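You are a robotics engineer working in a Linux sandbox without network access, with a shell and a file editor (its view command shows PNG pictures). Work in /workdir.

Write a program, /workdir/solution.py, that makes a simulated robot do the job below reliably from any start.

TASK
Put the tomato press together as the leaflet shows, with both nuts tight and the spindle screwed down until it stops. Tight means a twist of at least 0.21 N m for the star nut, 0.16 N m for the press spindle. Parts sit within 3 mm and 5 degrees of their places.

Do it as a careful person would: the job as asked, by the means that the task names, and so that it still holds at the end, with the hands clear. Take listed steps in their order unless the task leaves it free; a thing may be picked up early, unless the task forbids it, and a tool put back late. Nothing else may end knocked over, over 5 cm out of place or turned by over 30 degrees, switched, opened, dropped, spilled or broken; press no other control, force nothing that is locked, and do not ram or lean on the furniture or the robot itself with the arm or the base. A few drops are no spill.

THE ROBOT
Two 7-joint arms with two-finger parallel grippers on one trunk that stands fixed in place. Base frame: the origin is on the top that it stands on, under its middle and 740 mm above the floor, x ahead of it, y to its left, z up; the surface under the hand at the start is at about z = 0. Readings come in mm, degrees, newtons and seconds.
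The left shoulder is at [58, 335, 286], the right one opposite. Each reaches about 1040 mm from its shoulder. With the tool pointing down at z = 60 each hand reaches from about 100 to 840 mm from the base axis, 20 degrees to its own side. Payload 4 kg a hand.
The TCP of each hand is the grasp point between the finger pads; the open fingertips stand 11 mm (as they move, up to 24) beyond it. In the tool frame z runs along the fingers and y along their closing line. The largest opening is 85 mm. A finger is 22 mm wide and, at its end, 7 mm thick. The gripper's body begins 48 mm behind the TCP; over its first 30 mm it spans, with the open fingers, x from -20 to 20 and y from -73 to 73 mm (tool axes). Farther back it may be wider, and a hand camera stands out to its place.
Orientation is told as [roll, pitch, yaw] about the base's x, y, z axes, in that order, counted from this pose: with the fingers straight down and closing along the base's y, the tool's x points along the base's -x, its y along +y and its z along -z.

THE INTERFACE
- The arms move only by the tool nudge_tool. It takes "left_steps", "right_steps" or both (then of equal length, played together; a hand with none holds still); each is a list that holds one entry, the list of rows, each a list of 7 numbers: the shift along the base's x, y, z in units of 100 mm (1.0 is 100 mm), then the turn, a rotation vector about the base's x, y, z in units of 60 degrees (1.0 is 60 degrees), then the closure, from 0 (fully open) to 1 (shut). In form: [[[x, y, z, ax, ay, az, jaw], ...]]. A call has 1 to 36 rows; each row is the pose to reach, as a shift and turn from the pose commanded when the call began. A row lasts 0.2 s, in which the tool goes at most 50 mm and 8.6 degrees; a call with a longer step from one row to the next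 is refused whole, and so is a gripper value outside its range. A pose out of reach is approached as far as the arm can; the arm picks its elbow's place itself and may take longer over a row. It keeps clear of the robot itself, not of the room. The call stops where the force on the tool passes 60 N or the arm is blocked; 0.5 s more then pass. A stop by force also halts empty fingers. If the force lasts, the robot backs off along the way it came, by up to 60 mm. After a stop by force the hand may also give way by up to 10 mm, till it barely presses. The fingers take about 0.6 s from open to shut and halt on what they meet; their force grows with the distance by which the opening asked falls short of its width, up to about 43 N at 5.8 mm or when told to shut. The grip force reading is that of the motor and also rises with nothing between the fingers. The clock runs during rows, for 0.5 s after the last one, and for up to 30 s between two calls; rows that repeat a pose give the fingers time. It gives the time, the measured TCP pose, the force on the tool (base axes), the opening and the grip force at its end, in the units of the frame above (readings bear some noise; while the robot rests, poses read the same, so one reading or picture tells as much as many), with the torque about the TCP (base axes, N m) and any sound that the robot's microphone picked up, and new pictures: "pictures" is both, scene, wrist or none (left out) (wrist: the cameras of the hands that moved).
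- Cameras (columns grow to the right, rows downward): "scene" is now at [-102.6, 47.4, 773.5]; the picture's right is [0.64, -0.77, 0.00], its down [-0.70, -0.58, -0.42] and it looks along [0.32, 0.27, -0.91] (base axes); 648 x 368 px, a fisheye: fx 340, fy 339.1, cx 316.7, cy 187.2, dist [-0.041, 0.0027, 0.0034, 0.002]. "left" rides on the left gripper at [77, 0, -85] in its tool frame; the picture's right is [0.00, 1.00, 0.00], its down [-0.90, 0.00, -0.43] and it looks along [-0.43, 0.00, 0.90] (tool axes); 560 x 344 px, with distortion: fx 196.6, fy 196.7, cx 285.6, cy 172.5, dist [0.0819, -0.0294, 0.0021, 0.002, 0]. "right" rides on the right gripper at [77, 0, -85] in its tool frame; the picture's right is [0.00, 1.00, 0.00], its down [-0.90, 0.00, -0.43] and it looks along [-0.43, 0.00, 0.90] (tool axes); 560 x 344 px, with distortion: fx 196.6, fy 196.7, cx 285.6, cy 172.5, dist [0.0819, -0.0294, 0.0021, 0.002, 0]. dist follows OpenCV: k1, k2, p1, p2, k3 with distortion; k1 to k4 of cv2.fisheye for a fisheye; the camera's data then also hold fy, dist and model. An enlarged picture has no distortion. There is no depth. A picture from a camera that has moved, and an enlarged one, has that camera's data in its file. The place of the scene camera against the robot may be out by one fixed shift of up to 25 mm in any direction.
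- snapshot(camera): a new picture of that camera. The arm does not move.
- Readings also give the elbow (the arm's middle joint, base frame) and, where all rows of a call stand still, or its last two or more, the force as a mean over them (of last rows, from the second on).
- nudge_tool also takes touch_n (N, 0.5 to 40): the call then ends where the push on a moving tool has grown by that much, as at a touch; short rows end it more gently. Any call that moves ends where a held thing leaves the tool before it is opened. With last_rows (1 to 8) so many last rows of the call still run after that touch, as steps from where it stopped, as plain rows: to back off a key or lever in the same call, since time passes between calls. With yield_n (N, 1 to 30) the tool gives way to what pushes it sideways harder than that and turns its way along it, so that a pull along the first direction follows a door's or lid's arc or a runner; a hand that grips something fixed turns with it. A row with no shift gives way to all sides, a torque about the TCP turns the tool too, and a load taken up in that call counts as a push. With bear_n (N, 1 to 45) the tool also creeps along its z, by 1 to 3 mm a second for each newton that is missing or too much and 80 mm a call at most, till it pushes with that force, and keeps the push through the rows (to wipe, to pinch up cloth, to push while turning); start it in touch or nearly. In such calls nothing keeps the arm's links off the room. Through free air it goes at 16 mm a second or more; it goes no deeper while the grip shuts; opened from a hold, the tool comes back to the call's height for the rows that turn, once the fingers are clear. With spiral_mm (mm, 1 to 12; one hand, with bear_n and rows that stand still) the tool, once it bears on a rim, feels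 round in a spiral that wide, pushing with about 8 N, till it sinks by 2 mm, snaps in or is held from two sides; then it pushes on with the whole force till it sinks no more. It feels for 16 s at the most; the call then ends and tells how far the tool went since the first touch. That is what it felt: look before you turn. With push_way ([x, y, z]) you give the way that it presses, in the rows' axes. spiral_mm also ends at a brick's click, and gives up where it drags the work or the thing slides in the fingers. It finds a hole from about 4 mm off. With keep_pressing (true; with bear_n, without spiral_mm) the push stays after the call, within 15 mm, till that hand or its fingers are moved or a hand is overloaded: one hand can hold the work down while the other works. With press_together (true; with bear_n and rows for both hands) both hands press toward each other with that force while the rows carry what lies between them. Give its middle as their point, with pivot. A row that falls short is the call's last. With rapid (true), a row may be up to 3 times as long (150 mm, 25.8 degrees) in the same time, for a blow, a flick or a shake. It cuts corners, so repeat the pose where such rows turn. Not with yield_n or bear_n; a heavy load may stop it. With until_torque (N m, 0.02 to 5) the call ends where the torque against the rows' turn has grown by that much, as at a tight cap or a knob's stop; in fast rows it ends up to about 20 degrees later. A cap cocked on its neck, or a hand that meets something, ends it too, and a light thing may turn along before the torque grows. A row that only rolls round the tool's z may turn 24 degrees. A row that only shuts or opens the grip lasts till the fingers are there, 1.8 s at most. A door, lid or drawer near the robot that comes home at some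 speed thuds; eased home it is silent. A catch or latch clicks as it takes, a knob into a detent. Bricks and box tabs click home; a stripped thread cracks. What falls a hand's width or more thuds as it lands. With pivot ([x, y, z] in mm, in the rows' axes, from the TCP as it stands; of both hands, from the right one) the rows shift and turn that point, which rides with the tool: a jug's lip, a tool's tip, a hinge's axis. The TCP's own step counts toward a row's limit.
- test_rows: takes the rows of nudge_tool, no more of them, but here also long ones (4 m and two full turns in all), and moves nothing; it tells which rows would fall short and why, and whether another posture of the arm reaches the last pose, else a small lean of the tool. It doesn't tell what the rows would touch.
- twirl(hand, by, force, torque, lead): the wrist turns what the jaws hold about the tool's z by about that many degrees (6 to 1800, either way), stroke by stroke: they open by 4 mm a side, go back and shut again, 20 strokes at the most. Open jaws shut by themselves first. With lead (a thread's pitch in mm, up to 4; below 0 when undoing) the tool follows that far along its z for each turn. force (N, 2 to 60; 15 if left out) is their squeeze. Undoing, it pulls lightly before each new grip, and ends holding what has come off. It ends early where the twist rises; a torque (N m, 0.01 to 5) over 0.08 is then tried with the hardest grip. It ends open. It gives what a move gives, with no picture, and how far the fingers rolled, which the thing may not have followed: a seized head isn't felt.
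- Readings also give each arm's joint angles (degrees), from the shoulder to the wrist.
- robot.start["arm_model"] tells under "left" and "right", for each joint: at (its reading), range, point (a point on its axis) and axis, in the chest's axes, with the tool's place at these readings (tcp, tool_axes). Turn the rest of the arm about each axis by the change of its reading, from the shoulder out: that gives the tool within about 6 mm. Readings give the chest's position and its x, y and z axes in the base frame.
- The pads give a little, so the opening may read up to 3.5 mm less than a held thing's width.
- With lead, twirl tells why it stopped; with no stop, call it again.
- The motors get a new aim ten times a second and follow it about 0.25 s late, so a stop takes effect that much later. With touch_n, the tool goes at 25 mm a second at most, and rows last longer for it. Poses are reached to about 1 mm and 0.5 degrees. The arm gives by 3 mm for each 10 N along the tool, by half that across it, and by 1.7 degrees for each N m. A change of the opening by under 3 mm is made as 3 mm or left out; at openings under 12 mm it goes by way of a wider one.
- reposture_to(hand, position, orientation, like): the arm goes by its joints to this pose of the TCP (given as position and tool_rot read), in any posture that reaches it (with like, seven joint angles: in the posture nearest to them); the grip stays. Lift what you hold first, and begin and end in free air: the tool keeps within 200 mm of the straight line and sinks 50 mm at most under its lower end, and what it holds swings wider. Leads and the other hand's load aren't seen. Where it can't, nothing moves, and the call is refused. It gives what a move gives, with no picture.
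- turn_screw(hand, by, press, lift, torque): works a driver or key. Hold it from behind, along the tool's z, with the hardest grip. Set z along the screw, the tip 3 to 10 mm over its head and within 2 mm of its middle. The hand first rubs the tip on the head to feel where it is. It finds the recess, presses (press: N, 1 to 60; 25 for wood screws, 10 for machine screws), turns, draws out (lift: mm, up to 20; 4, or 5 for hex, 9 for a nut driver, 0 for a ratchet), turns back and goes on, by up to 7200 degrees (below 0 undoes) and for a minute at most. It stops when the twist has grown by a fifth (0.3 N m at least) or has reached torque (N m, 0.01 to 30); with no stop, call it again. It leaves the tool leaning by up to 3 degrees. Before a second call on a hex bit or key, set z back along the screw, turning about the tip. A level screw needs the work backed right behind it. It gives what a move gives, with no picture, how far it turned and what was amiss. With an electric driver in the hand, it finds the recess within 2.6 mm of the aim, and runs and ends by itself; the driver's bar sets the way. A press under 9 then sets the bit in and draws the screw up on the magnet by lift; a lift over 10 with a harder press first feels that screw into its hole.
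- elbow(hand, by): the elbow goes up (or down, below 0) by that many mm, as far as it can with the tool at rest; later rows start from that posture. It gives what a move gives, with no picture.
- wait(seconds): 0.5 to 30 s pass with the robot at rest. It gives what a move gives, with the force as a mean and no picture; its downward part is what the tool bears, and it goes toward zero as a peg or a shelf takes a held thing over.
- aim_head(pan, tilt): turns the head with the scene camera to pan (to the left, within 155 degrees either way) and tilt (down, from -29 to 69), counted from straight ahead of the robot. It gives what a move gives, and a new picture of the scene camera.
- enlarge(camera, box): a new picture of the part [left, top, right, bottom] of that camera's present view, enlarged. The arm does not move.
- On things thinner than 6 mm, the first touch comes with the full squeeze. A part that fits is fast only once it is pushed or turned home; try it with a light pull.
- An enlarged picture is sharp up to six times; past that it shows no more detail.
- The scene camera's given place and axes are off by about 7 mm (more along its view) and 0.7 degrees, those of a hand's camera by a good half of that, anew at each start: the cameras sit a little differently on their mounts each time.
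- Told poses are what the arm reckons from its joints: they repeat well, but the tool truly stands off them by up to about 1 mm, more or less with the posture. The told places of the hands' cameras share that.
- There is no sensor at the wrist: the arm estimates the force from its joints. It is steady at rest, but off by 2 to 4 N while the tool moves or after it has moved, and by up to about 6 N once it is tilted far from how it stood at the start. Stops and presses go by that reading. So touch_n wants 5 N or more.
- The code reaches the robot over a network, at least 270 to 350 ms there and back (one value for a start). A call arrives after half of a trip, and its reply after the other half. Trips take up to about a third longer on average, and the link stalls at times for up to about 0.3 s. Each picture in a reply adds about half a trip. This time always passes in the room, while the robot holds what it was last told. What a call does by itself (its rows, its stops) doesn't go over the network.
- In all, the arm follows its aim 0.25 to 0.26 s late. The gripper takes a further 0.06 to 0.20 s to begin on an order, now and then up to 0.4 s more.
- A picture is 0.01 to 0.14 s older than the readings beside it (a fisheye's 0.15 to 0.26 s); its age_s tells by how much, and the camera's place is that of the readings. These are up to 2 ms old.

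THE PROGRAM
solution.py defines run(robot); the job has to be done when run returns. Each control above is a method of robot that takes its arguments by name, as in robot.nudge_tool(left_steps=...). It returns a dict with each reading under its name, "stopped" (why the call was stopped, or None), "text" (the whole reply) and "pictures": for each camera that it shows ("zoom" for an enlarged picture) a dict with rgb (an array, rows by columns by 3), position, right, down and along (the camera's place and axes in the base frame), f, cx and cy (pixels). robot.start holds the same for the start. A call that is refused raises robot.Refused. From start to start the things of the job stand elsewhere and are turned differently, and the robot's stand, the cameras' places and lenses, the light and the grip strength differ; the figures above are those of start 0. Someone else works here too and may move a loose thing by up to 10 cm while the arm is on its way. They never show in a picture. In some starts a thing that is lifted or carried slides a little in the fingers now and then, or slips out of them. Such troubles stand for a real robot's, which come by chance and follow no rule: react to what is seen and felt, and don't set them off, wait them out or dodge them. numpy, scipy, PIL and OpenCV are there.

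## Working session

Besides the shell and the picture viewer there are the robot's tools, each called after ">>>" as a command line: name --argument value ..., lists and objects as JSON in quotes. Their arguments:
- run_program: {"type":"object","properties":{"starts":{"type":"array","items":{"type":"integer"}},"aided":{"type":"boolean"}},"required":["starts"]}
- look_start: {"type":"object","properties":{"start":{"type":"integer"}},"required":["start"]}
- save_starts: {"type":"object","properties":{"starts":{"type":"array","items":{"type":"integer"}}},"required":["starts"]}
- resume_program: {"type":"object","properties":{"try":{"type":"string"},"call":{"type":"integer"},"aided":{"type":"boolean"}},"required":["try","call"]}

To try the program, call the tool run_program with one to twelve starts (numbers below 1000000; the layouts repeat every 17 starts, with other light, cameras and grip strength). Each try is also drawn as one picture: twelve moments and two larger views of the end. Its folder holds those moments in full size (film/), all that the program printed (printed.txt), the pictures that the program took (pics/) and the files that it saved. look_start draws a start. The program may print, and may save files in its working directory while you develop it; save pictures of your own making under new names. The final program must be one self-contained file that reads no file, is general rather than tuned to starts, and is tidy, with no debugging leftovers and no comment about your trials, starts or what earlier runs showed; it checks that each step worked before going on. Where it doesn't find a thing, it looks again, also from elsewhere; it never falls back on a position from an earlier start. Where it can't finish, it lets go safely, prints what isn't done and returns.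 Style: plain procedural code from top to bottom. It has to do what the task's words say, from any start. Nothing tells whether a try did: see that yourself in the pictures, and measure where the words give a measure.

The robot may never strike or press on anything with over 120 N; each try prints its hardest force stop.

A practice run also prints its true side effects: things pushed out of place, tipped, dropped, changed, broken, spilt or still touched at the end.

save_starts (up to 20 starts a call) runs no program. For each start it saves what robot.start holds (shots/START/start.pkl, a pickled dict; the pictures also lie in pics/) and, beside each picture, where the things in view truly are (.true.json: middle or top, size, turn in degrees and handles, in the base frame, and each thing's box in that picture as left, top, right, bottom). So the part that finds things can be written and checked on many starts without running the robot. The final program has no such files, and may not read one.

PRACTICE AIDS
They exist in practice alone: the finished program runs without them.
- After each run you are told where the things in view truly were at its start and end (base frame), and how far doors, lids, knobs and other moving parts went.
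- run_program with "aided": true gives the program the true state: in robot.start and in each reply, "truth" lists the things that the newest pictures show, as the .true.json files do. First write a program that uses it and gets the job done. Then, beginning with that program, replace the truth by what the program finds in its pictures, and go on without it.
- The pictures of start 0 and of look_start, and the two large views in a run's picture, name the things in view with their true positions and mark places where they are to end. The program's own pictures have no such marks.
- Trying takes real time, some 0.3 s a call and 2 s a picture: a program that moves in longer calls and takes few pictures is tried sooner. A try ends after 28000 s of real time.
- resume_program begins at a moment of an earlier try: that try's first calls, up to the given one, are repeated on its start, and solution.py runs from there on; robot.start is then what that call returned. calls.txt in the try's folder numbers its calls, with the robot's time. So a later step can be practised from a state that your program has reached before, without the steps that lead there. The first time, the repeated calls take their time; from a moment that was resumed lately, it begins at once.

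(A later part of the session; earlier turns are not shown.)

View /workdir/pics/a.png

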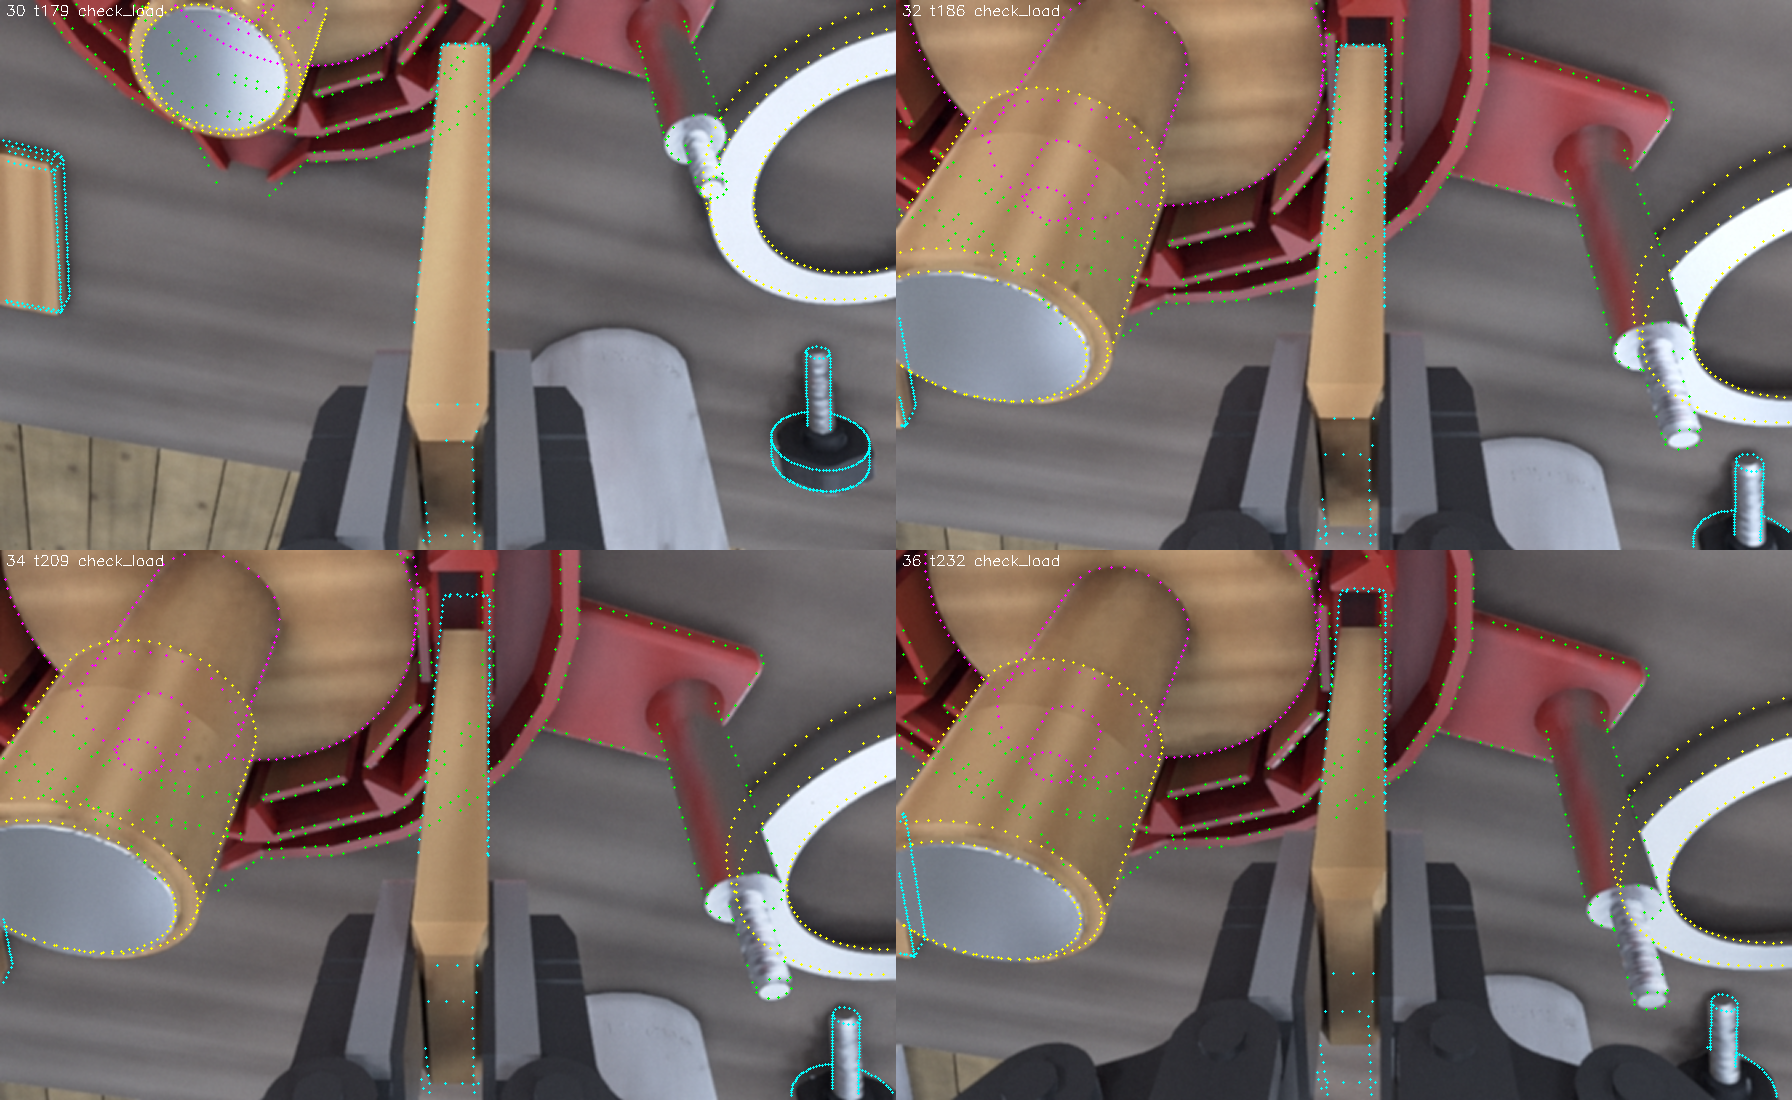

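```bash
cd /workdir && for d in runs/013_start*; do grep -v "   fit \|  pic \|by joints\|   new\|gone" $d/log.txt | awk -v d=${d##*start} '/ pick /{p=$1" "$3" aim"; for(i=1;i<=NF;i++){if($i=="aim")p=p" "$(i+1); if($i=="lean")p=p" lean "$(i+1)}; n=0} /  gap /{g=$3} /lifted/{l=$1" gap "$3} /  load /{n++} / lost /{print d": picked "p" gap "g" lifted "l" checks "n" LOST at "$1" prev: "substr(prev,1,60)} !/STOPPED|SOUND/{prev=$0}'; done; echo; grep -h -A3 -B4 "shut on nothing" runs/013_start*/log.txt | grep -v "  pic " | sed 's/twirl.*head pan//' | cut -c1-250 | head -60
```

```text
17: picked 1369 yoke aim 1 lean 28.7 gap 27.2 lifted 1376 gap 22.0 checks 0 LOST at 1376 prev: 1376   lifted 22.0 [-0.5 -3.1 -3.9] [0.32, 0.12, 0.02]
20: picked 433 stave aim 1 lean 33.0 gap 32.0 lifted 440 gap 32.0 checks 0 LOST at 442 prev: 440   lifted 32.0 [ 0.7 -0.3 -2.5] [-0.13, 0.04, -0.43]
20: picked 635 stave aim 1 lean 33.0 gap 32.0 lifted 641 gap 32.0 checks 0 LOST at 653 prev: 641   lifted 32.0 [ 3.7 -1.7 -0.7] [0.1, 0.41, -0.67]
21: picked 795 stave aim None lean 0.0 gap 10.0 lifted 802 gap 10.0 checks 0 LOST at 804 prev: 802   lifted 10.0 [ 0.3  0.5 -3. ] [-0.08, 0.24, -0.16]
21: picked 1556 stave aim 1 lean 16.0 gap 32.0 lifted 1563 gap 22.4 checks 0 LOST at 1563 prev: 1563   lifted 22.4 [-0.4  0.7 -2. ] [-0.12, 0.24, -0.1]
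24: picked 334 stave aim None lean 0.0 gap 9.9 lifted 340 gap 9.9 checks 0 LOST at 342 prev: 340   lifted 9.9 [-0.9  0.7 -0.3] [-0.12, -0.24, -0.16]
24: picked 634 stave aim 1 lean 33.0 gap 32.0 lifted 641 gap 32.0 checks 0 LOST at 646 prev: 641   lifted 32.0 [-0.7 -1.3  1.5] [0.38, -0.3, -0.19]
24: picked 1236 yoke aim 1 lean 0.0 gap 22.1 lifted 1242 gap 0.0 checks 0 LOST at 1242 prev: 1242   lifted 0.0 [-2.1 -1.  -0.9] [0.26, -0.32, -0.29]
24: picked 1292 stave aim 1 lean 33.0 gap 32.0 lifted 1298 gap 32.0 checks 0 LOST at 1302 prev: 1298   lifted 32.0 [-0.9  1.2  1.4] [0.07, -0.27, -0.03]
26: picked 464 stave aim None lean 15.0 gap 10.1 lifted 470 gap 10.1 checks 4 LOST at 558 prev: 553   feel stopped in row 2  [-0.1  0.  14.7] [-0.4 -1.8  1.
26: picked 923 stave aim None lean 0.0 gap 10.1 lifted 930 gap 10.1 checks 4 LOST at 1020 prev: 1014   feel stopped in row 3  [-0.2 -0.1 10.4] [-2.7 -2.4  3
28: picked 582 stave aim None lean 15.0 gap 10.0 lifted 588 gap 7.2 checks 0 LOST at 589 prev: 588   lifted 7.2 [-0.9  0.3  1. ] [-0.08, -0.04, 0.13]
28: picked 724 stave aim 1 lean 35.1 gap 32.0 lifted 730 gap 32.0 checks 0 LOST at 735 prev: 730   lifted 32.0 [ 1.7  1.5 -0.6] [-0.07, 0.23, 0.21]
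28: picked 1074 stave aim 1 lean 33.0 gap 32.0 lifted 1080 gap 32.0 checks 2 LOST at 1093 prev: 1090   load stave [ 0.  0. -0.] [ 0.1 -0.  -0.1] support 0.9
28: picked 1139 stave aim None lean 0.0 gap 10.0 lifted 1146 gap 10.0 checks 0 LOST at 1149 prev: 1146   lifted 10.0 [0.6 0.  0.4] [0.14, 0.24, 0.05]
30: picked 805 stave aim 2 lean 0.0 gap 31.8 lifted 811 gap 31.8 checks 0 LOST at 812 prev: 811   lifted 31.8 [0.2 1.5 0.3] [-0.16, 0.07, -0.11]
30: picked 822 stave aim 2 lean 0.0 gap 31.8 lifted 828 gap 0.0 checks 0 LOST at 828 prev: 828   lifted 0.0 [-0.5  1.4  1.1] [-0.02, 0.04, -0.15]

1130   base [ 0.1 -0.9  0.3] [-0.   0.  -0.3] -0.1 support 0.78 TRUE-est [0.5 0.  0.1] yaw -135.0 tilt 0 z [0.0, 112.0]
1134   feel stopped in row 3  [ 1.3 -0.7  7. ] [-0.3 -0.3  1.8]
1134   seat height 1.0
1200   , tilt: [16.4, 68.5] | fingers rolled: 950.0 | strokes: 6 [305.8 195.7 144.6] [-22.   58.1 -96.8 123.9  55.4  81.7 175. ] [0.23, -0.05, 0.21]
1242   STOPPED twirl the grip shut on nothing
1242   , tilt: [16.4, 68.5] | fingers rolled: 321.0 | strokes: 3 | stopped: the grip shut on nothing [305.1 193.8 150. ] [-21.6  39.9 -80.7 123.1  44.4  65.2 125. ] [0.4, 0.22, 0.04]
1245   sits [-0.9 -1.4  4. ] [-0.1  0.  -0. ] support 0.89 TRUE-est [-204.9 -204.6 -100.1] yaw 48.0 tilt 0 z [0.0, 22.0]
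1245 STEP nut 1 cpu 53
--
1327   base [-0.   0.   0.1] [ 0.  -0.   0.1] 0.0 support 0.82 TRUE-est [ 0.2 -0.6 -0.1] yaw -135.0 tilt 0 z [0.0, 112.0]
1331   feel stopped in row 3  [ 0.5 -0.8  6.4] [ 0.8 -0.7  2.7]
1331   seat height 0.4
1397   , tilt: [27.3, 68.8] | fingers rolled: 950.0 | strokes: 6 [305.6 124.9 143.6] [ -9.4  52.8 -86.8 117.   52.6  75.4 175.2] [-0.03, 0.21, -0.36]
1466   STOPPED twirl the grip shut on nothing
1466   , tilt: [27.3, 68.8] | fingers rolled: 578.0 | strokes: 5 | stopped: the grip shut on nothing [306.1 124.9 148.9] [ 12.   23.4 -37.7 116.9  18.7  51.7  34.4] [-0.31, -0.02, -0.16]
1469   sits [ 1.2 -2.9  4.8] [-0.1 -0.2  0. ] support 0.83 TRUE-est [ 171.9  -22.4 -100.2] yaw -161.0 tilt 0 z [0.0, 22.0]
1469 STEP nut 1 cpu 58
--
1549   feel stopped in row 3  [1.4 0.5 7.4] [1.  2.6 0.9]
1549   seat height 1.4
1615   , tilt: [42.2, 66.5] | fingers rolled: 950.0 | strokes: 6 [411.2 478.  143.1] [-66.8  50.3 -75.9 106.4  49.   72.3 175.6] [-0.09, 0.0, 0.09]
1675   , tilt: [42.2, 66.5] | fingers rolled: 720.0 | strokes: 5 [410.4 477.9 143.1] [-66.9  50.8 -76.5 106.3  49.3  73.  175.6] [-0.06, 0.02, 0.22]
1716   STOPPED twirl the grip shut on nothing
1716   , tilt: [42.2, 66.5] | fingers rolled: 219.0 | strokes: 3 | stopped: the grip shut on nothing [411.2 478.5 147.2] [-40.   27.2 -23.2 106.7  12.1  54.   27.5] [-0.05, -0.05, 0.1]
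1719   sits [0.5 0.9 1. ] [ 0.2 -0.1 -0. ] support 0.85 TRUE-est [-0.6 -1.   1.5] yaw 78.0 tilt 0 z [101.0, 123.0]
1719 STEP spindle 0 cpu 53
--
1532   feel stopped in row 3  [0.4 0.8 6.5] [ 0.2 -1.7  2.1]
1532   seat height 0.5
1597   , tilt: [29.6, 48.0] | fingers rolled: 930.0 | strokes: 6 [277.7 726.2 143.4] [-94.2  47.9 -59.8  92.   41.4  71.6 175.4] [0.43, 0.06, 0.07]
1658   , tilt: [29.6, 48.0] | fingers rolled: 720.0 | strokes: 5 [277.7 725.1 142.2] [-93.4  47.1 -58.   92.2  40.3  70.8 175.6] [-0.03, -0.23, -0.22]
1715   STOPPED twirl the grip shut on nothing
1715   , tilt: [29.6, 48.0] | fingers rolled: 501.0 | strokes: 4 | stopped: the grip shut on nothing [280.1 726.7 146.4] [-77.4  36.1 -27.   92.2  18.3  61.9 100.2] [0.17, -0.18, -0.22]
1718   sits [ 0.  -1.   1.2] [ 0.  -0.1 -0. ] support 0.81 TRUE-est [-0.8  0.8  0.5] yaw 39.0 tilt 0 z [100.0, 122.0]
1718 STEP spindle 0 cpu 55
--
1010   base [ 0.3 -0.1 -0.5] [-0.  0. -0.] -0.4 support 0.77 TRUE-est [ 0.1 -0.1  0.3] yaw -135.0 tilt 0 z [0.0, 112.0]
1014   feel stopped in row 4  [0.1 0.2 6.3] [ 0.  -0.5  2.1]
1014   seat height 0.3
1081   , tilt: [45.1, 50.6] | fingers rolled: 1000.0 | strokes: 6 [235.5 197.1 143.3] [ -17.8   66.  -110.3  133.7   54.    86.1  175.5] [0.06, -0.26, -0.04]
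1151   STOPPED twirl the grip shut on nothing
1151   , tilt: [45.1, 50.6] | fingers rolled: 681.0 | strokes: 5 | stopped: the grip shut on nothing [235.5 197.3 148.4] [-26.8  43.2 -94.9 133.5  45.   63.2 102. ] [0.1, -0.23, 0.01]
1154   sits [ 0.4 -1.1  0.2] [-0.2 -0.   0. ] support 0.88 TRUE-est [-1.2  1.1  2.2] yaw 71.0 tilt 0 z [102.0, 124.0]
1154 STEP nut 1 cpu 61
```

```bash
cd /workdir; ls; wc -l src/*.py
```

```text
all.sh
basepar.pkl
build.py
dev.py
devrun.py
ed.py
fingpar.pkl
fix008L.npy
fix008R.npy
lst.py
mock.py
mont.py
pics
rep.py
runs
shots
solution.py
src
src_ctx3
start0
t1.py
t10.py
t11.py
t12.py
t13.py
t14.py
t15.py
t16.py
t17.py
t18.py
t19.py
t2.py
t20.py
t21.py
t22.py
t23.py
t24.py
t25.py
t26.py
t27.py
t28.py
t29.py
t3.py
t30.py
t31.py
t32.py
t33.py
t34.py
t35.py
t36.py
t37.py
t38.py
t39.py
t4.py
t40.py
t5.py
t6.py
t7.py
t8.py
t9.py
x1.py
x2.py
x3.py
x4.py
xlib.py
   91 src/a_head.py
  152 src/b_shape.py
  186 src/c_see.py
  119 src/d_arm.py
  136 src/e_parts.py
  257 src/f_move.py
   47 src/g_look.py
  315 src/h_find.py
  216 src/i_plan.py
  272 src/j_handle.py
  124 src/k_job.py
 1915 total
```

```bash
cd /workdir; cat src/a_head.py src/b_shape.py src/c_see.py
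```

```text
"""Put the tomato press together: plate, thrust block, ten staves, hoop, yoke, two nuts, spindle.

Lengths are in mm and angles in degrees. A pose is a 4x4 matrix in the robot's base frame.
"""
import functools

import cv2
import numpy as np
from scipy.spatial.transform import Rotation

cv2.setNumThreads(1)

S = {}  # everything that the program knows; filled in by run()

X, Y, Z = np.eye(3)
DOWN = np.diag([-1.0, 1.0, -1.0, 1.0])  # the tool with its fingers straight down


# ---------------------------------------------------------------- poses

def shift(x=0.0, y=0.0, z=0.0):
    pose = np.eye(4)
    pose[:3, 3] = x, y, z
    return pose


def turn(axis, degrees):
    return twist(np.r_[0, 0, 0, np.asarray(axis, float) * np.radians(degrees)])


def twist(six):
    """The pose with this shift and this rotation vector (radians)."""
    pose = shift(*six[:3])
    pose[:3, :3] = cv2.Rodrigues(np.array(six[3:], float))[0]
    return pose


def inv(pose):
    return np.linalg.inv(pose)


def apply(pose, points):
    """Points carried by one pose, or by each of a stack of poses."""
    return points @ np.swapaxes(pose[..., :3, :3], -1, -2) + pose[..., None, :3, 3]


def unit(v):
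    return v / np.maximum(np.linalg.norm(v, axis=-1, keepdims=True), 1e-9)


def rotvec(a, b):
    """The turn from pose a to pose b, about the base's axes, in degrees."""
    r = b[..., :3, :3] @ np.swapaxes(a[..., :3, :3], -1, -2)
    sine = np.stack([r[..., 2, 1] - r[..., 1, 2], r[..., 0, 2] - r[..., 2, 0], r[..., 1, 0] - r[..., 0, 1]], -1) / 2
    size = np.arctan2(np.linalg.norm(sine, axis=-1), (np.trace(r, axis1=-2, axis2=-1) - 1) / 2)
    return np.degrees(unit(sine + 2e-9 * Z) * size[..., None])


def distance(a, b):
    return np.linalg.norm(a[..., :3, 3] - b[..., :3, 3], axis=-1)


def angle(a, b):
    return np.linalg.norm(rotvec(a, b), axis=-1)


def lean(pose):
    """How far the pose's z axis is from plumb, up or down."""
    return np.degrees(np.arccos(np.minimum(np.abs(pose[..., 2, 2]), 1)))


def heading(v):
    return np.degrees(np.arctan2(v[..., 1], v[..., 0]))


def wrap(degrees):
    return (degrees + 180) % 360 - 180


def grid(*axes):
    return np.stack(np.meshgrid(*axes, indexing='ij'), -1).reshape(-1, len(axes)).astype(float)


def span(low, high, step):
    return np.linspace(low, high, int(np.ceil((high - low) / step)) + 1)


def ring(radius, z=0.0, corners=32, phase=0.0):
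    a = np.radians(phase + np.arange(corners) * 360 / corners)
    return np.c_[radius * np.cos(a), radius * np.sin(a), np.full(corners, float(z))]


# ---------------------------------------------------------------- shapes

TABLE, WOOD, BROWN, RED, DARK, PALE, OTHER = 1, 2, 4, 8, 16, 32, 64  # the colours that pictures are sorted into


def loft(low, high, round_=False, colour=None, edges='lsh'):
    """A convex solid between two polygons; edges names those that show: low, side, high."""
    low, high = np.array(low, float), np.array(high, float)
    middle = (low.mean(0) + high.mean(0)) / 2
    normals = np.cross(np.roll(high, -1, 0) - low, high - np.roll(low, -1, 0))
    caps = [np.cross(p - p.mean(0), np.roll(p, -1, 0) - p.mean(0)).sum(0) for p in (low, high)]
    normals, anchors = unit(np.vstack([normals, caps])), np.vstack([low, low[0], high[0]])
    normals *= np.sign(((anchors - middle) * normals).sum(1))[:, None]
    corners, offsets = np.vstack([low, high]), (normals * anchors).sum(1)
    return dict(low=low, high=high, normals=normals, offsets=offsets, planes=np.c_[normals, offsets].astype(np.float32),
                middle=middle, radius=np.linalg.norm(corners - middle, axis=1).max(), round=round_, colour=colour, edges=edges,
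                box=np.array([corners.min(0), corners.max(0)], np.float32)[..., None])


def oblong(x0, x1, y0, y1, z):
    return np.array([[x0, y0, z], [x1, y0, z], [x1, y1, z], [x0, y1, z]], float)


def cuboid(x0, x1, y0, y1, z0, z1, colour=None, edges='lsh'):
    return loft(oblong(x0, x1, y0, y1, z0), oblong(x0, x1, y0, y1, z1), False, colour, edges)


def drum(radius, z0, z1, colour=None, edges='lsh', x=0.0, corners=32):
    return loft(ring(radius, z0, corners) + x * X, ring(radius, z1, corners) + x * X, True, colour, edges)


def slab(profile, half_width, colour=None, edges='lsh'):
    """A solid with this outline in the x-z plane."""
    return loft(*[[(x, y, z) for x, z in profile] for y in (-half_width, half_width)], False, colour, edges)


def lobed(radius, depth, lobes, z):
    outline = ring(1.0, 0.0, 8 * lobes)
    return outline * (radius - depth * (1 - np.cos(np.arange(8 * lobes) * np.pi / 4)) / 2)[:, None] + z * Z


def inside(solid, points, margin=0.0):
    return (points @ solid['normals'].T - solid['offsets']).max(-1) < margin


def skin(solids, step):
    """Points all over these solids, about a step apart."""
    points = []
    for solid in solids:
        low, high = solid['low'], solid['high']
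        outlines = [low + part * (high - low) for part in span(0, 1, step / np.linalg.norm(high - low, axis=1).max())]
        for cap in (low, high):
            size = np.linalg.norm(cap - cap.mean(0), axis=1).mean()
            outlines += [cap + part * (cap.mean(0) - cap) for part in span(0, 1, 1.3 * step / size)[1:]]
        dense = np.vstack([low, high] + [a + span(0, 1, step / (np.linalg.norm(b - a) + 1e-6))[:, None] * (b - a)
                                         for outline in outlines for a, b in zip(outline, np.roll(outline, -1, 0))])
        points.append(dense[np.unique(np.round(dense / (0.8 * step)), axis=0, return_index=True)[1]])
    points = np.vstack(points)
    return points[~np.any([inside(solid, points, -0.5) for solid in solids], 0)]


def face_spots(solid):
    """Points on a solid's faces, well within their edges, each with its normal and colour."""
    low, high, normals = solid['low'], solid['high'], solid['normals']
    faces = [([low[i - 1], low[i], high[i], high[i - 1]], normals[i - 1]) for i in range(0, len(low), 3 if solid['round'] else 1)]
    spots = []
    for cap, normal in ((low, normals[-2]), (high, normals[-1])):
        if len(cap) == 4:
            faces.append((cap, normal))
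        else:
            spots += [(0.65 * corner + 0.35 * cap.mean(0), normal) for corner in cap[::1 + len(cap) // 16]]
    for (a, b, c, d), normal in faces:
        counts = [int(np.clip(np.linalg.norm(side) / 14, 1, 7)) for side in (b - a, d - a)]
        for u, v in grid(*[(np.arange(count) + 0.5) / count for count in counts]):
            spots.append(((1 - v) * (a + u * (b - a)) + v * (d + u * (c - d)), normal))
    return [(point, normal, solid['colour']) for point, normal in spots]


def make_shape(solids, lines=(), step=4.0, spots=()):
    """Solids with sample points on their edges. A line is (polygon, normal), spots are (points, normal, colour)."""
    segments, spots = [], [(point, normal, colour) for points, normal, colour in spots for point in points]
    for solid in solids:
        low, high, normals = solid['low'], solid['high'], solid['normals']
        for i in range(len(low)):
            j = (i + 1) % len(low)
            for kind, a, b, other in (('l', low[i], low[j], -2), ('h', high[i], high[j], -1), ('s', low[j], high[j], j)):
                if kind in solid['edges']:
                    segments.append((a, b, normals[i], normals[other], kind == 's' and solid['round']))
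        spots += [spot for spot in face_spots(solid) if spot[2] and not any(inside(other, spot[0] + spot[1]) for other in solids)]
    for polygon, normal in lines:
        segments += [(a, b, normal, normal, False) for a, b in zip(polygon[:-1], polygon[1:])]
    rows = []
    for a, b, first, second, outline_only in segments:
        count = int(max(1, round(np.linalg.norm(b - a) / step)))
        rows += [np.r_[a + (b - a) * (k + 0.5) / count, unit(b - a), first, second, outline_only] for k in range(count)]
    rows = np.array(rows).reshape(-1, 13)
    corners = np.vstack([solid[k] for solid in solids for k in ('low', 'high')])
    return dict(solids=solids, points=rows[:, :3], along=rows[:, 3:6], first=rows[:, 6:9], second=rows[:, 9:12],
                outline_only=rows[:, 12] > 0, corners=corners, middle=(corners.min(0) + corners.max(0)) / 2,
                radius=np.ptp(corners, axis=0).max() / 2, spots=np.array([spot[0] for spot in spots]),
                spot_normals=np.array([spot[1] for spot in spots]), spot_colours=np.array([spot[2] for spot in spots], np.uint8))


def closed(polygon):
    return np.vstack([polygon, polygon[:1]])


def hidden(solids, pose, eye, points):
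    """Which of the points these solids, at this pose, hide from the eye."""
    back = inv(pose)
    eye = apply(back, eye[None])[0]
    rays = apply(back, points) - eye
    ways = unit(rays)
    result = np.zeros(len(points), bool)
    for solid in solids:
        to_middle = solid['middle'] - eye
        near = np.flatnonzero(~result & (np.square(ways @ to_middle) > to_middle @ to_middle - solid['radius'] ** 2))
        if len(near):
            slope = rays[near] @ solid['normals'].T
            cut = (solid['offsets'] - 0.25 - solid['normals'] @ eye) / np.where(np.abs(slope) < 1e-9, 1e-9, slope)
            enter = np.where(slope < 0, cut, 0).max(1)
            result[near] = enter < np.where(slope >= 0, cut, 1).min(1).clip(max=1)
    return result


def fingertip(opening):
    """How far the fingertips stand beyond the TCP at this opening."""
    return np.sqrt(57.15 ** 2 - (opening / 2 - 5.3) ** 2) - 32.4


def hand_solids(opening, link_width=20):
    """Two pads with their backs, two links, the palm, then the body and what is mounted on it."""
    half, tip = opening / 2, fingertip(opening)
    knee = -64 - 27 * opening / 85
    link = [(half + 1, tip - 39), (half + 15, tip - 39), (half + 33, tip - 49), (max(70, half + 30), knee), (55, -98), (7, -89)]
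    pads, links = [], []
    for side in (1, -1):
        pads += [cuboid(-11, 11, side * half, side * (half + 7), tip - 37.5, tip),
                 cuboid(-11, 11, side * (half + 7), side * (half + 13.5), tip - 42, tip - 6.5)]
        links.append(loft(*[[(x, side * y, z) for y, z in link] for x in (-link_width, link_width)]))
    return pads + links + [cuboid(-20, 20, -25, 25, -100, -46), drum(40, -230, -98, corners=12),
                           cuboid(-56, -30, -15, 15, -123, -83), cuboid(35, 99, -15, 15, -120, -78),
                           cuboid(30, 86, -46, 46, -162, -122)]


@functools.cache
def hand_points(opening):
    """Points on the hand, and the room that each needs around it."""
    solids = hand_solids(opening)
    groups = [skin(solids[:4], 8.5), skin(solids[4:7], 18), skin(solids[7:], 30)]
    return np.vstack(groups), np.repeat([0.0, 2.0, 5.0], [len(group) for group in groups])

# ---------------------------------------------------------------- pictures

def project(view, points):
    """Pixels and depths of points."""
    local = (points - view['eye']) @ view['axes']
    depth = np.maximum(local[..., 2], 1.0)
    return local[..., :2] * (view['f'] / depth)[..., None] + view['centre'], depth


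def lookup(image, pixels):
    """The image's values at these pixels; zero outside of it."""
    flat = pixels.reshape(-1, 2).astype(np.float32)
    padded = np.zeros((len(flat) // 4096 + 1, 4096, 2), np.float32)
    padded.reshape(-1, 2)[:len(flat)] = flat
    values = cv2.remap(image, padded if len(flat) >= 4096 else padded[:, :len(flat) + 1], None, cv2.INTER_LINEAR)
    return values.reshape((-1,) + image.shape[2:])[:len(flat)].reshape(pixels.shape[:-1] + image.shape[2:])


def in_sight(view, points):
    """Which points lie within the picture and clear of the hand."""
    return lookup(view['open'], project(view, points)[0]) > 0


def tones(rgb):
    """Brightness, redness and yellowness, as logarithms, so that exposure and colour cast only shift them."""
    r, g, b = np.moveaxis(np.log(rgb.astype(np.float32) + 8), 2, 0)
    return np.dstack([(r + g + b) / 3, r - g, g - b])


def ground(view, pixels, z=0.0):
    """Where the rays through these pixels come down to the height z."""
    rays = np.c_[(pixels - view['centre']) / view['f'], np.ones(len(pixels))] @ view['axes'].T
    return view['eye'] + rays * np.minimum((view['eye'][2] - z) / np.maximum(-rays[:, 2:], 1e-3), 3000)


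def covered(view, blocks, grow=0):
    """The pixels that these blocks, each a list of solids with a pose, cover."""
    mask = np.zeros(view['tone'].shape[:2], np.uint8)
    for solids, pose in blocks:
        for solid in solids:
            corners = apply(pose, np.vstack([solid['low'], solid['high']]))
            depth = (corners - view['eye']) @ view['axes'][:, 2] - 8
            if depth.max() < 0:
                continue
            a, b = (v.ravel() for v in np.meshgrid(np.flatnonzero(depth >= 0), np.flatnonzero(depth < 0)))
            cuts = corners[a] + (depth[a] / (depth[a] - depth[b]))[:, None] * (corners[b] - corners[a])
            pixels = project(view, np.vstack([corners[depth >= 0], cuts]))[0]
            frame = oblong(-1, mask.shape[1], -1, mask.shape[0], 0)[:, :2].astype(np.float32)
            area, outline = cv2.intersectConvexConvex(cv2.convexHull(pixels.astype(np.float32)), frame)
            if area > 0:
                cv2.fillConvexPoly(mask, cv2.convexHull(np.round(outline * 4).astype(np.int32)), 1, shift=2)
    return cv2.dilate(mask, np.ones((2 * grow + 1,) * 2, np.uint8)) > 0


def grain(view, point):
    """The size of a pixel at this point."""
    return float(project(view, point)[1]) / view['f']


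def shown_edges(shape, pose, view, others=(), samples=700):
    """The edge samples of a shape that face this view and that neither it nor the others hide."""
    rays = apply(inv(pose), view['eye'][None])[0] - shape['points']
    first, second = ((rays * shape[k]).sum(1) > 0 for k in ('first', 'second'))
    points = apply(pose, shape['points'])
    index = np.flatnonzero(np.where(shape['outline_only'], first != second, first | second))
    index = index[np.linspace(0, len(index) - 1, min(samples, len(index))).astype(int)]
    for solids, place in [(shape['solids'], pose)] * (len(shape['solids']) > 1) + list(others):
        index = index[~hidden(solids, place, view['eye'], points[index])]
    return index


def find_edges(view, points, along, reach):
    """For edge samples: the pixel, its normal, how far off along it the picture has an edge, and how clear that is."""
    pixels, depth = project(view, points)
    step = project(view, points + along)[0] - pixels
    tangent = unit(step)
    normal = tangent[:, ::-1] * [1, -1]
    size = int(np.clip(np.ceil(reach * view['f'] / np.median(depth)), 2, 30))
    offsets = np.arange(-size - 2, size + 3)
    strip = (pixels[:, None, None] + offsets[:, None, None] * normal[:, None, None]
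             + np.array([-2.0, 0, 2])[:, None] * tangent[:, None, None])
    profile = lookup(view['tone'], strip.clip(0, np.array(view['tone'].shape[1::-1]) - 1)).mean(2)
    slope = np.linalg.norm(profile[:, 2:] - profile[:, :-2], axis=2)
    before, here, after = slope[:, :-2], slope[:, 1:-1], slope[:, 2:]
    clear = here / (here + 0.12) * ((here >= before) & (here >= after))
    best = (clear * np.exp(-0.8 * (offsets[2:-2] / size) ** 2)).argmax(1)
    a, b, c, clear = (v[np.arange(len(points)), best] for v in (before, here, after, clear))
    off = best - size + ((a - c) / np.minimum(2 * (a - 2 * b + c), -1e-6)).clip(-0.5, 0.5)
    clear = clear * (b > 0.045) * (np.linalg.norm(step, axis=1) * depth / view['f'] > 0.25)
    return pixels, normal, off, clear, depth


def fit(shape, pose, views, slack, others=(), reaches=(4, 3, 2, 1.2, 0.8), frame=np.eye(4)):
    """Move a shape till its edges lie on those in the views.

    slack says how far it may go along and about the three axes of a frame that rides with it (mm, degrees).
    Returns the pose and the share of its shown edges that the pictures bear out.
    """
    slack = np.array(slack, float) * np.repeat([1, np.pi / 180], 3) + 1e-6
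    total, support = np.zeros(6), 0.0
    for reach in reaches:
        rows, misses, weights, scales = [], [], [], []
        for view in views:
            index = shown_edges(shape, pose, view, others)
            index = index[in_sight(view, apply(pose, shape['points'][index]))]
            if len(index) < 4:
                continue
            local = shape['points'][index]
            pixels, normal, off, clear, depth = find_edges(view, apply(pose, local), shape['along'][index] @ pose[:3, :3].T, reach)
            sideways = np.c_[normal, -((pixels - view['centre']) * normal).sum(1) / view['f']] @ view['axes'].T @ (pose @ frame)[:3, :3]
            rows.append(np.hstack([sideways, np.cross(apply(inv(frame), local), sideways)]))
            misses.append(off * depth / view['f'])
            weights.append(clear)
            scales.append(np.maximum(reach / 3, 0.5 * depth / view['f']))
        if not rows:
            return pose, 0.0
        rows, misses, weights, scales = (np.concatenate(v) for v in (rows, misses, weights, scales))
        step = np.zeros(6)
        for n in range(6):
            w = weights / (1 + ((misses - rows @ step) / (scales * (2 if n < 2 else 1))) ** 2) ** 2 / (2 * scales) ** 2
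            step = np.linalg.solve((rows.T * w) @ rows + np.diag(slack ** -2), (rows.T * w) @ misses - total / slack ** 2)
        pose, total = pose @ frame @ twist(step) @ inv(frame), total + step
        support = np.mean((weights > 0.3) & (np.abs(misses - rows @ step) < np.maximum(min(0.7, reach), 2 * scales)))
    return pose, support



def edge_maps(view, slop):
    """For each of eight directions, how clear an edge that runs that way is within slop pixels."""
    if slop not in view:
        tone = cv2.GaussianBlur(view['tone'], (0, 0), 0.6)
        gx, gy = (cv2.Sobel(tone, cv2.CV_32F, a, 1 - a, scale=0.25) for a in (1, 0))
        across = np.arctan2(2 * (gx * gy).sum(2), (gx * gx - gy * gy).sum(2)) / 2
        slope = np.sqrt((gx * gx + gy * gy).sum(2))
        clear = slope / (slope + 0.12) * (slope > 0.04)
        rows, columns = np.indices(slope.shape, np.float32)
        for side in (1, -1):
            clear *= slope >= cv2.remap(slope, columns + side * np.cos(across), rows + side * np.sin(across), cv2.INTER_LINEAR)
        maps = []
        for k in range(8):
            spread = best = (255 * clear * np.maximum(-np.cos(2 * across - k * np.pi / 4), 0) ** 3).astype(np.uint8)
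            for n in range(1, slop + 1):
                spread = cv2.dilate(spread, cv2.getStructuringElement(cv2.MORPH_CROSS if n % 2 else cv2.MORPH_RECT, (3, 3)))
                best = np.maximum(best, cv2.convertScaleAbs(spread, alpha=1 - 0.6 * (n / (slop + 0.5)) ** 2))
            maps.append(best)
        view[slop] = np.array(maps)
    return view[slop]


def pixel_table(view, points, shifts):
    """Rows and columns of the points, moved by each of the shifts."""
    local = ((points - view['eye']) @ view['axes']).astype(np.float32) + (shifts @ view['axes']).astype(np.float32)[:, None]
    scale = np.float32(view['f']) / np.maximum(local[..., 2], 1)
    return tuple((local[..., k] * scale + np.float32(view['centre'][k] + 0.5)).clip(0, size - 1).astype(np.int32)
                 for k, size in zip((1, 0), view['tone'].shape))


def edge_scores(shape, pose, shifts, view, slop, samples=64):
    """How well the view's edges bear out the shape at this pose, moved by each of the shifts, and how much of it shows."""
    index = shown_edges(shape, pose, view, samples=2 * samples)
    if len(index) < 4:
        return np.zeros(len(shifts)), np.zeros(len(shifts))
    index = index[np.linspace(0, len(index) - 1, min(samples, len(index))).astype(int)]
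    points = apply(pose, shape['points'][index])
    way = project(view, points + shape['along'][index] @ pose[:3, :3].T)[0] - project(view, points)[0]
    rows, columns = pixel_table(view, points, shifts)
    shown = view['open'][rows, columns]
    clear = edge_maps(view, int(np.clip(round(slop), 1, 12)))[np.round(heading(way) / 22.5).astype(int) % 8, rows, columns]
    return (clear * shown).sum(1) / (255 * np.maximum(shown.sum(1), 1)), shown.mean(1)


def facing_spots(shape, pose, view):
    """The places and colours of those spots on a shape that face the camera."""
    eye = apply(inv(pose), view['eye'][None])[0]
    facing = (unit(eye - shape['spots']) * shape['spot_normals']).sum(1) > 0.2
    shaded = (shape['spot_colours'] == WOOD) & (shape['spot_normals'] @ pose[2, :3] < 0.5)
    return apply(pose, shape['spots'][facing]), (shape['spot_colours'] | np.uint8(BROWN) * shaded)[facing]


def colour_scores(shape, pose, shifts, view):
    """The share of the shape's spots that have their colour in the view, for each of the shifts."""
    points, colours = facing_spots(shape, pose, view)
    rows, columns = pixel_table(view, points, shifts)
    shown = view['open'][rows, columns]
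    return (((view['colour'][rows, columns] & colours) > 0) * shown).sum(1) / np.maximum(shown.sum(1), 1)
```

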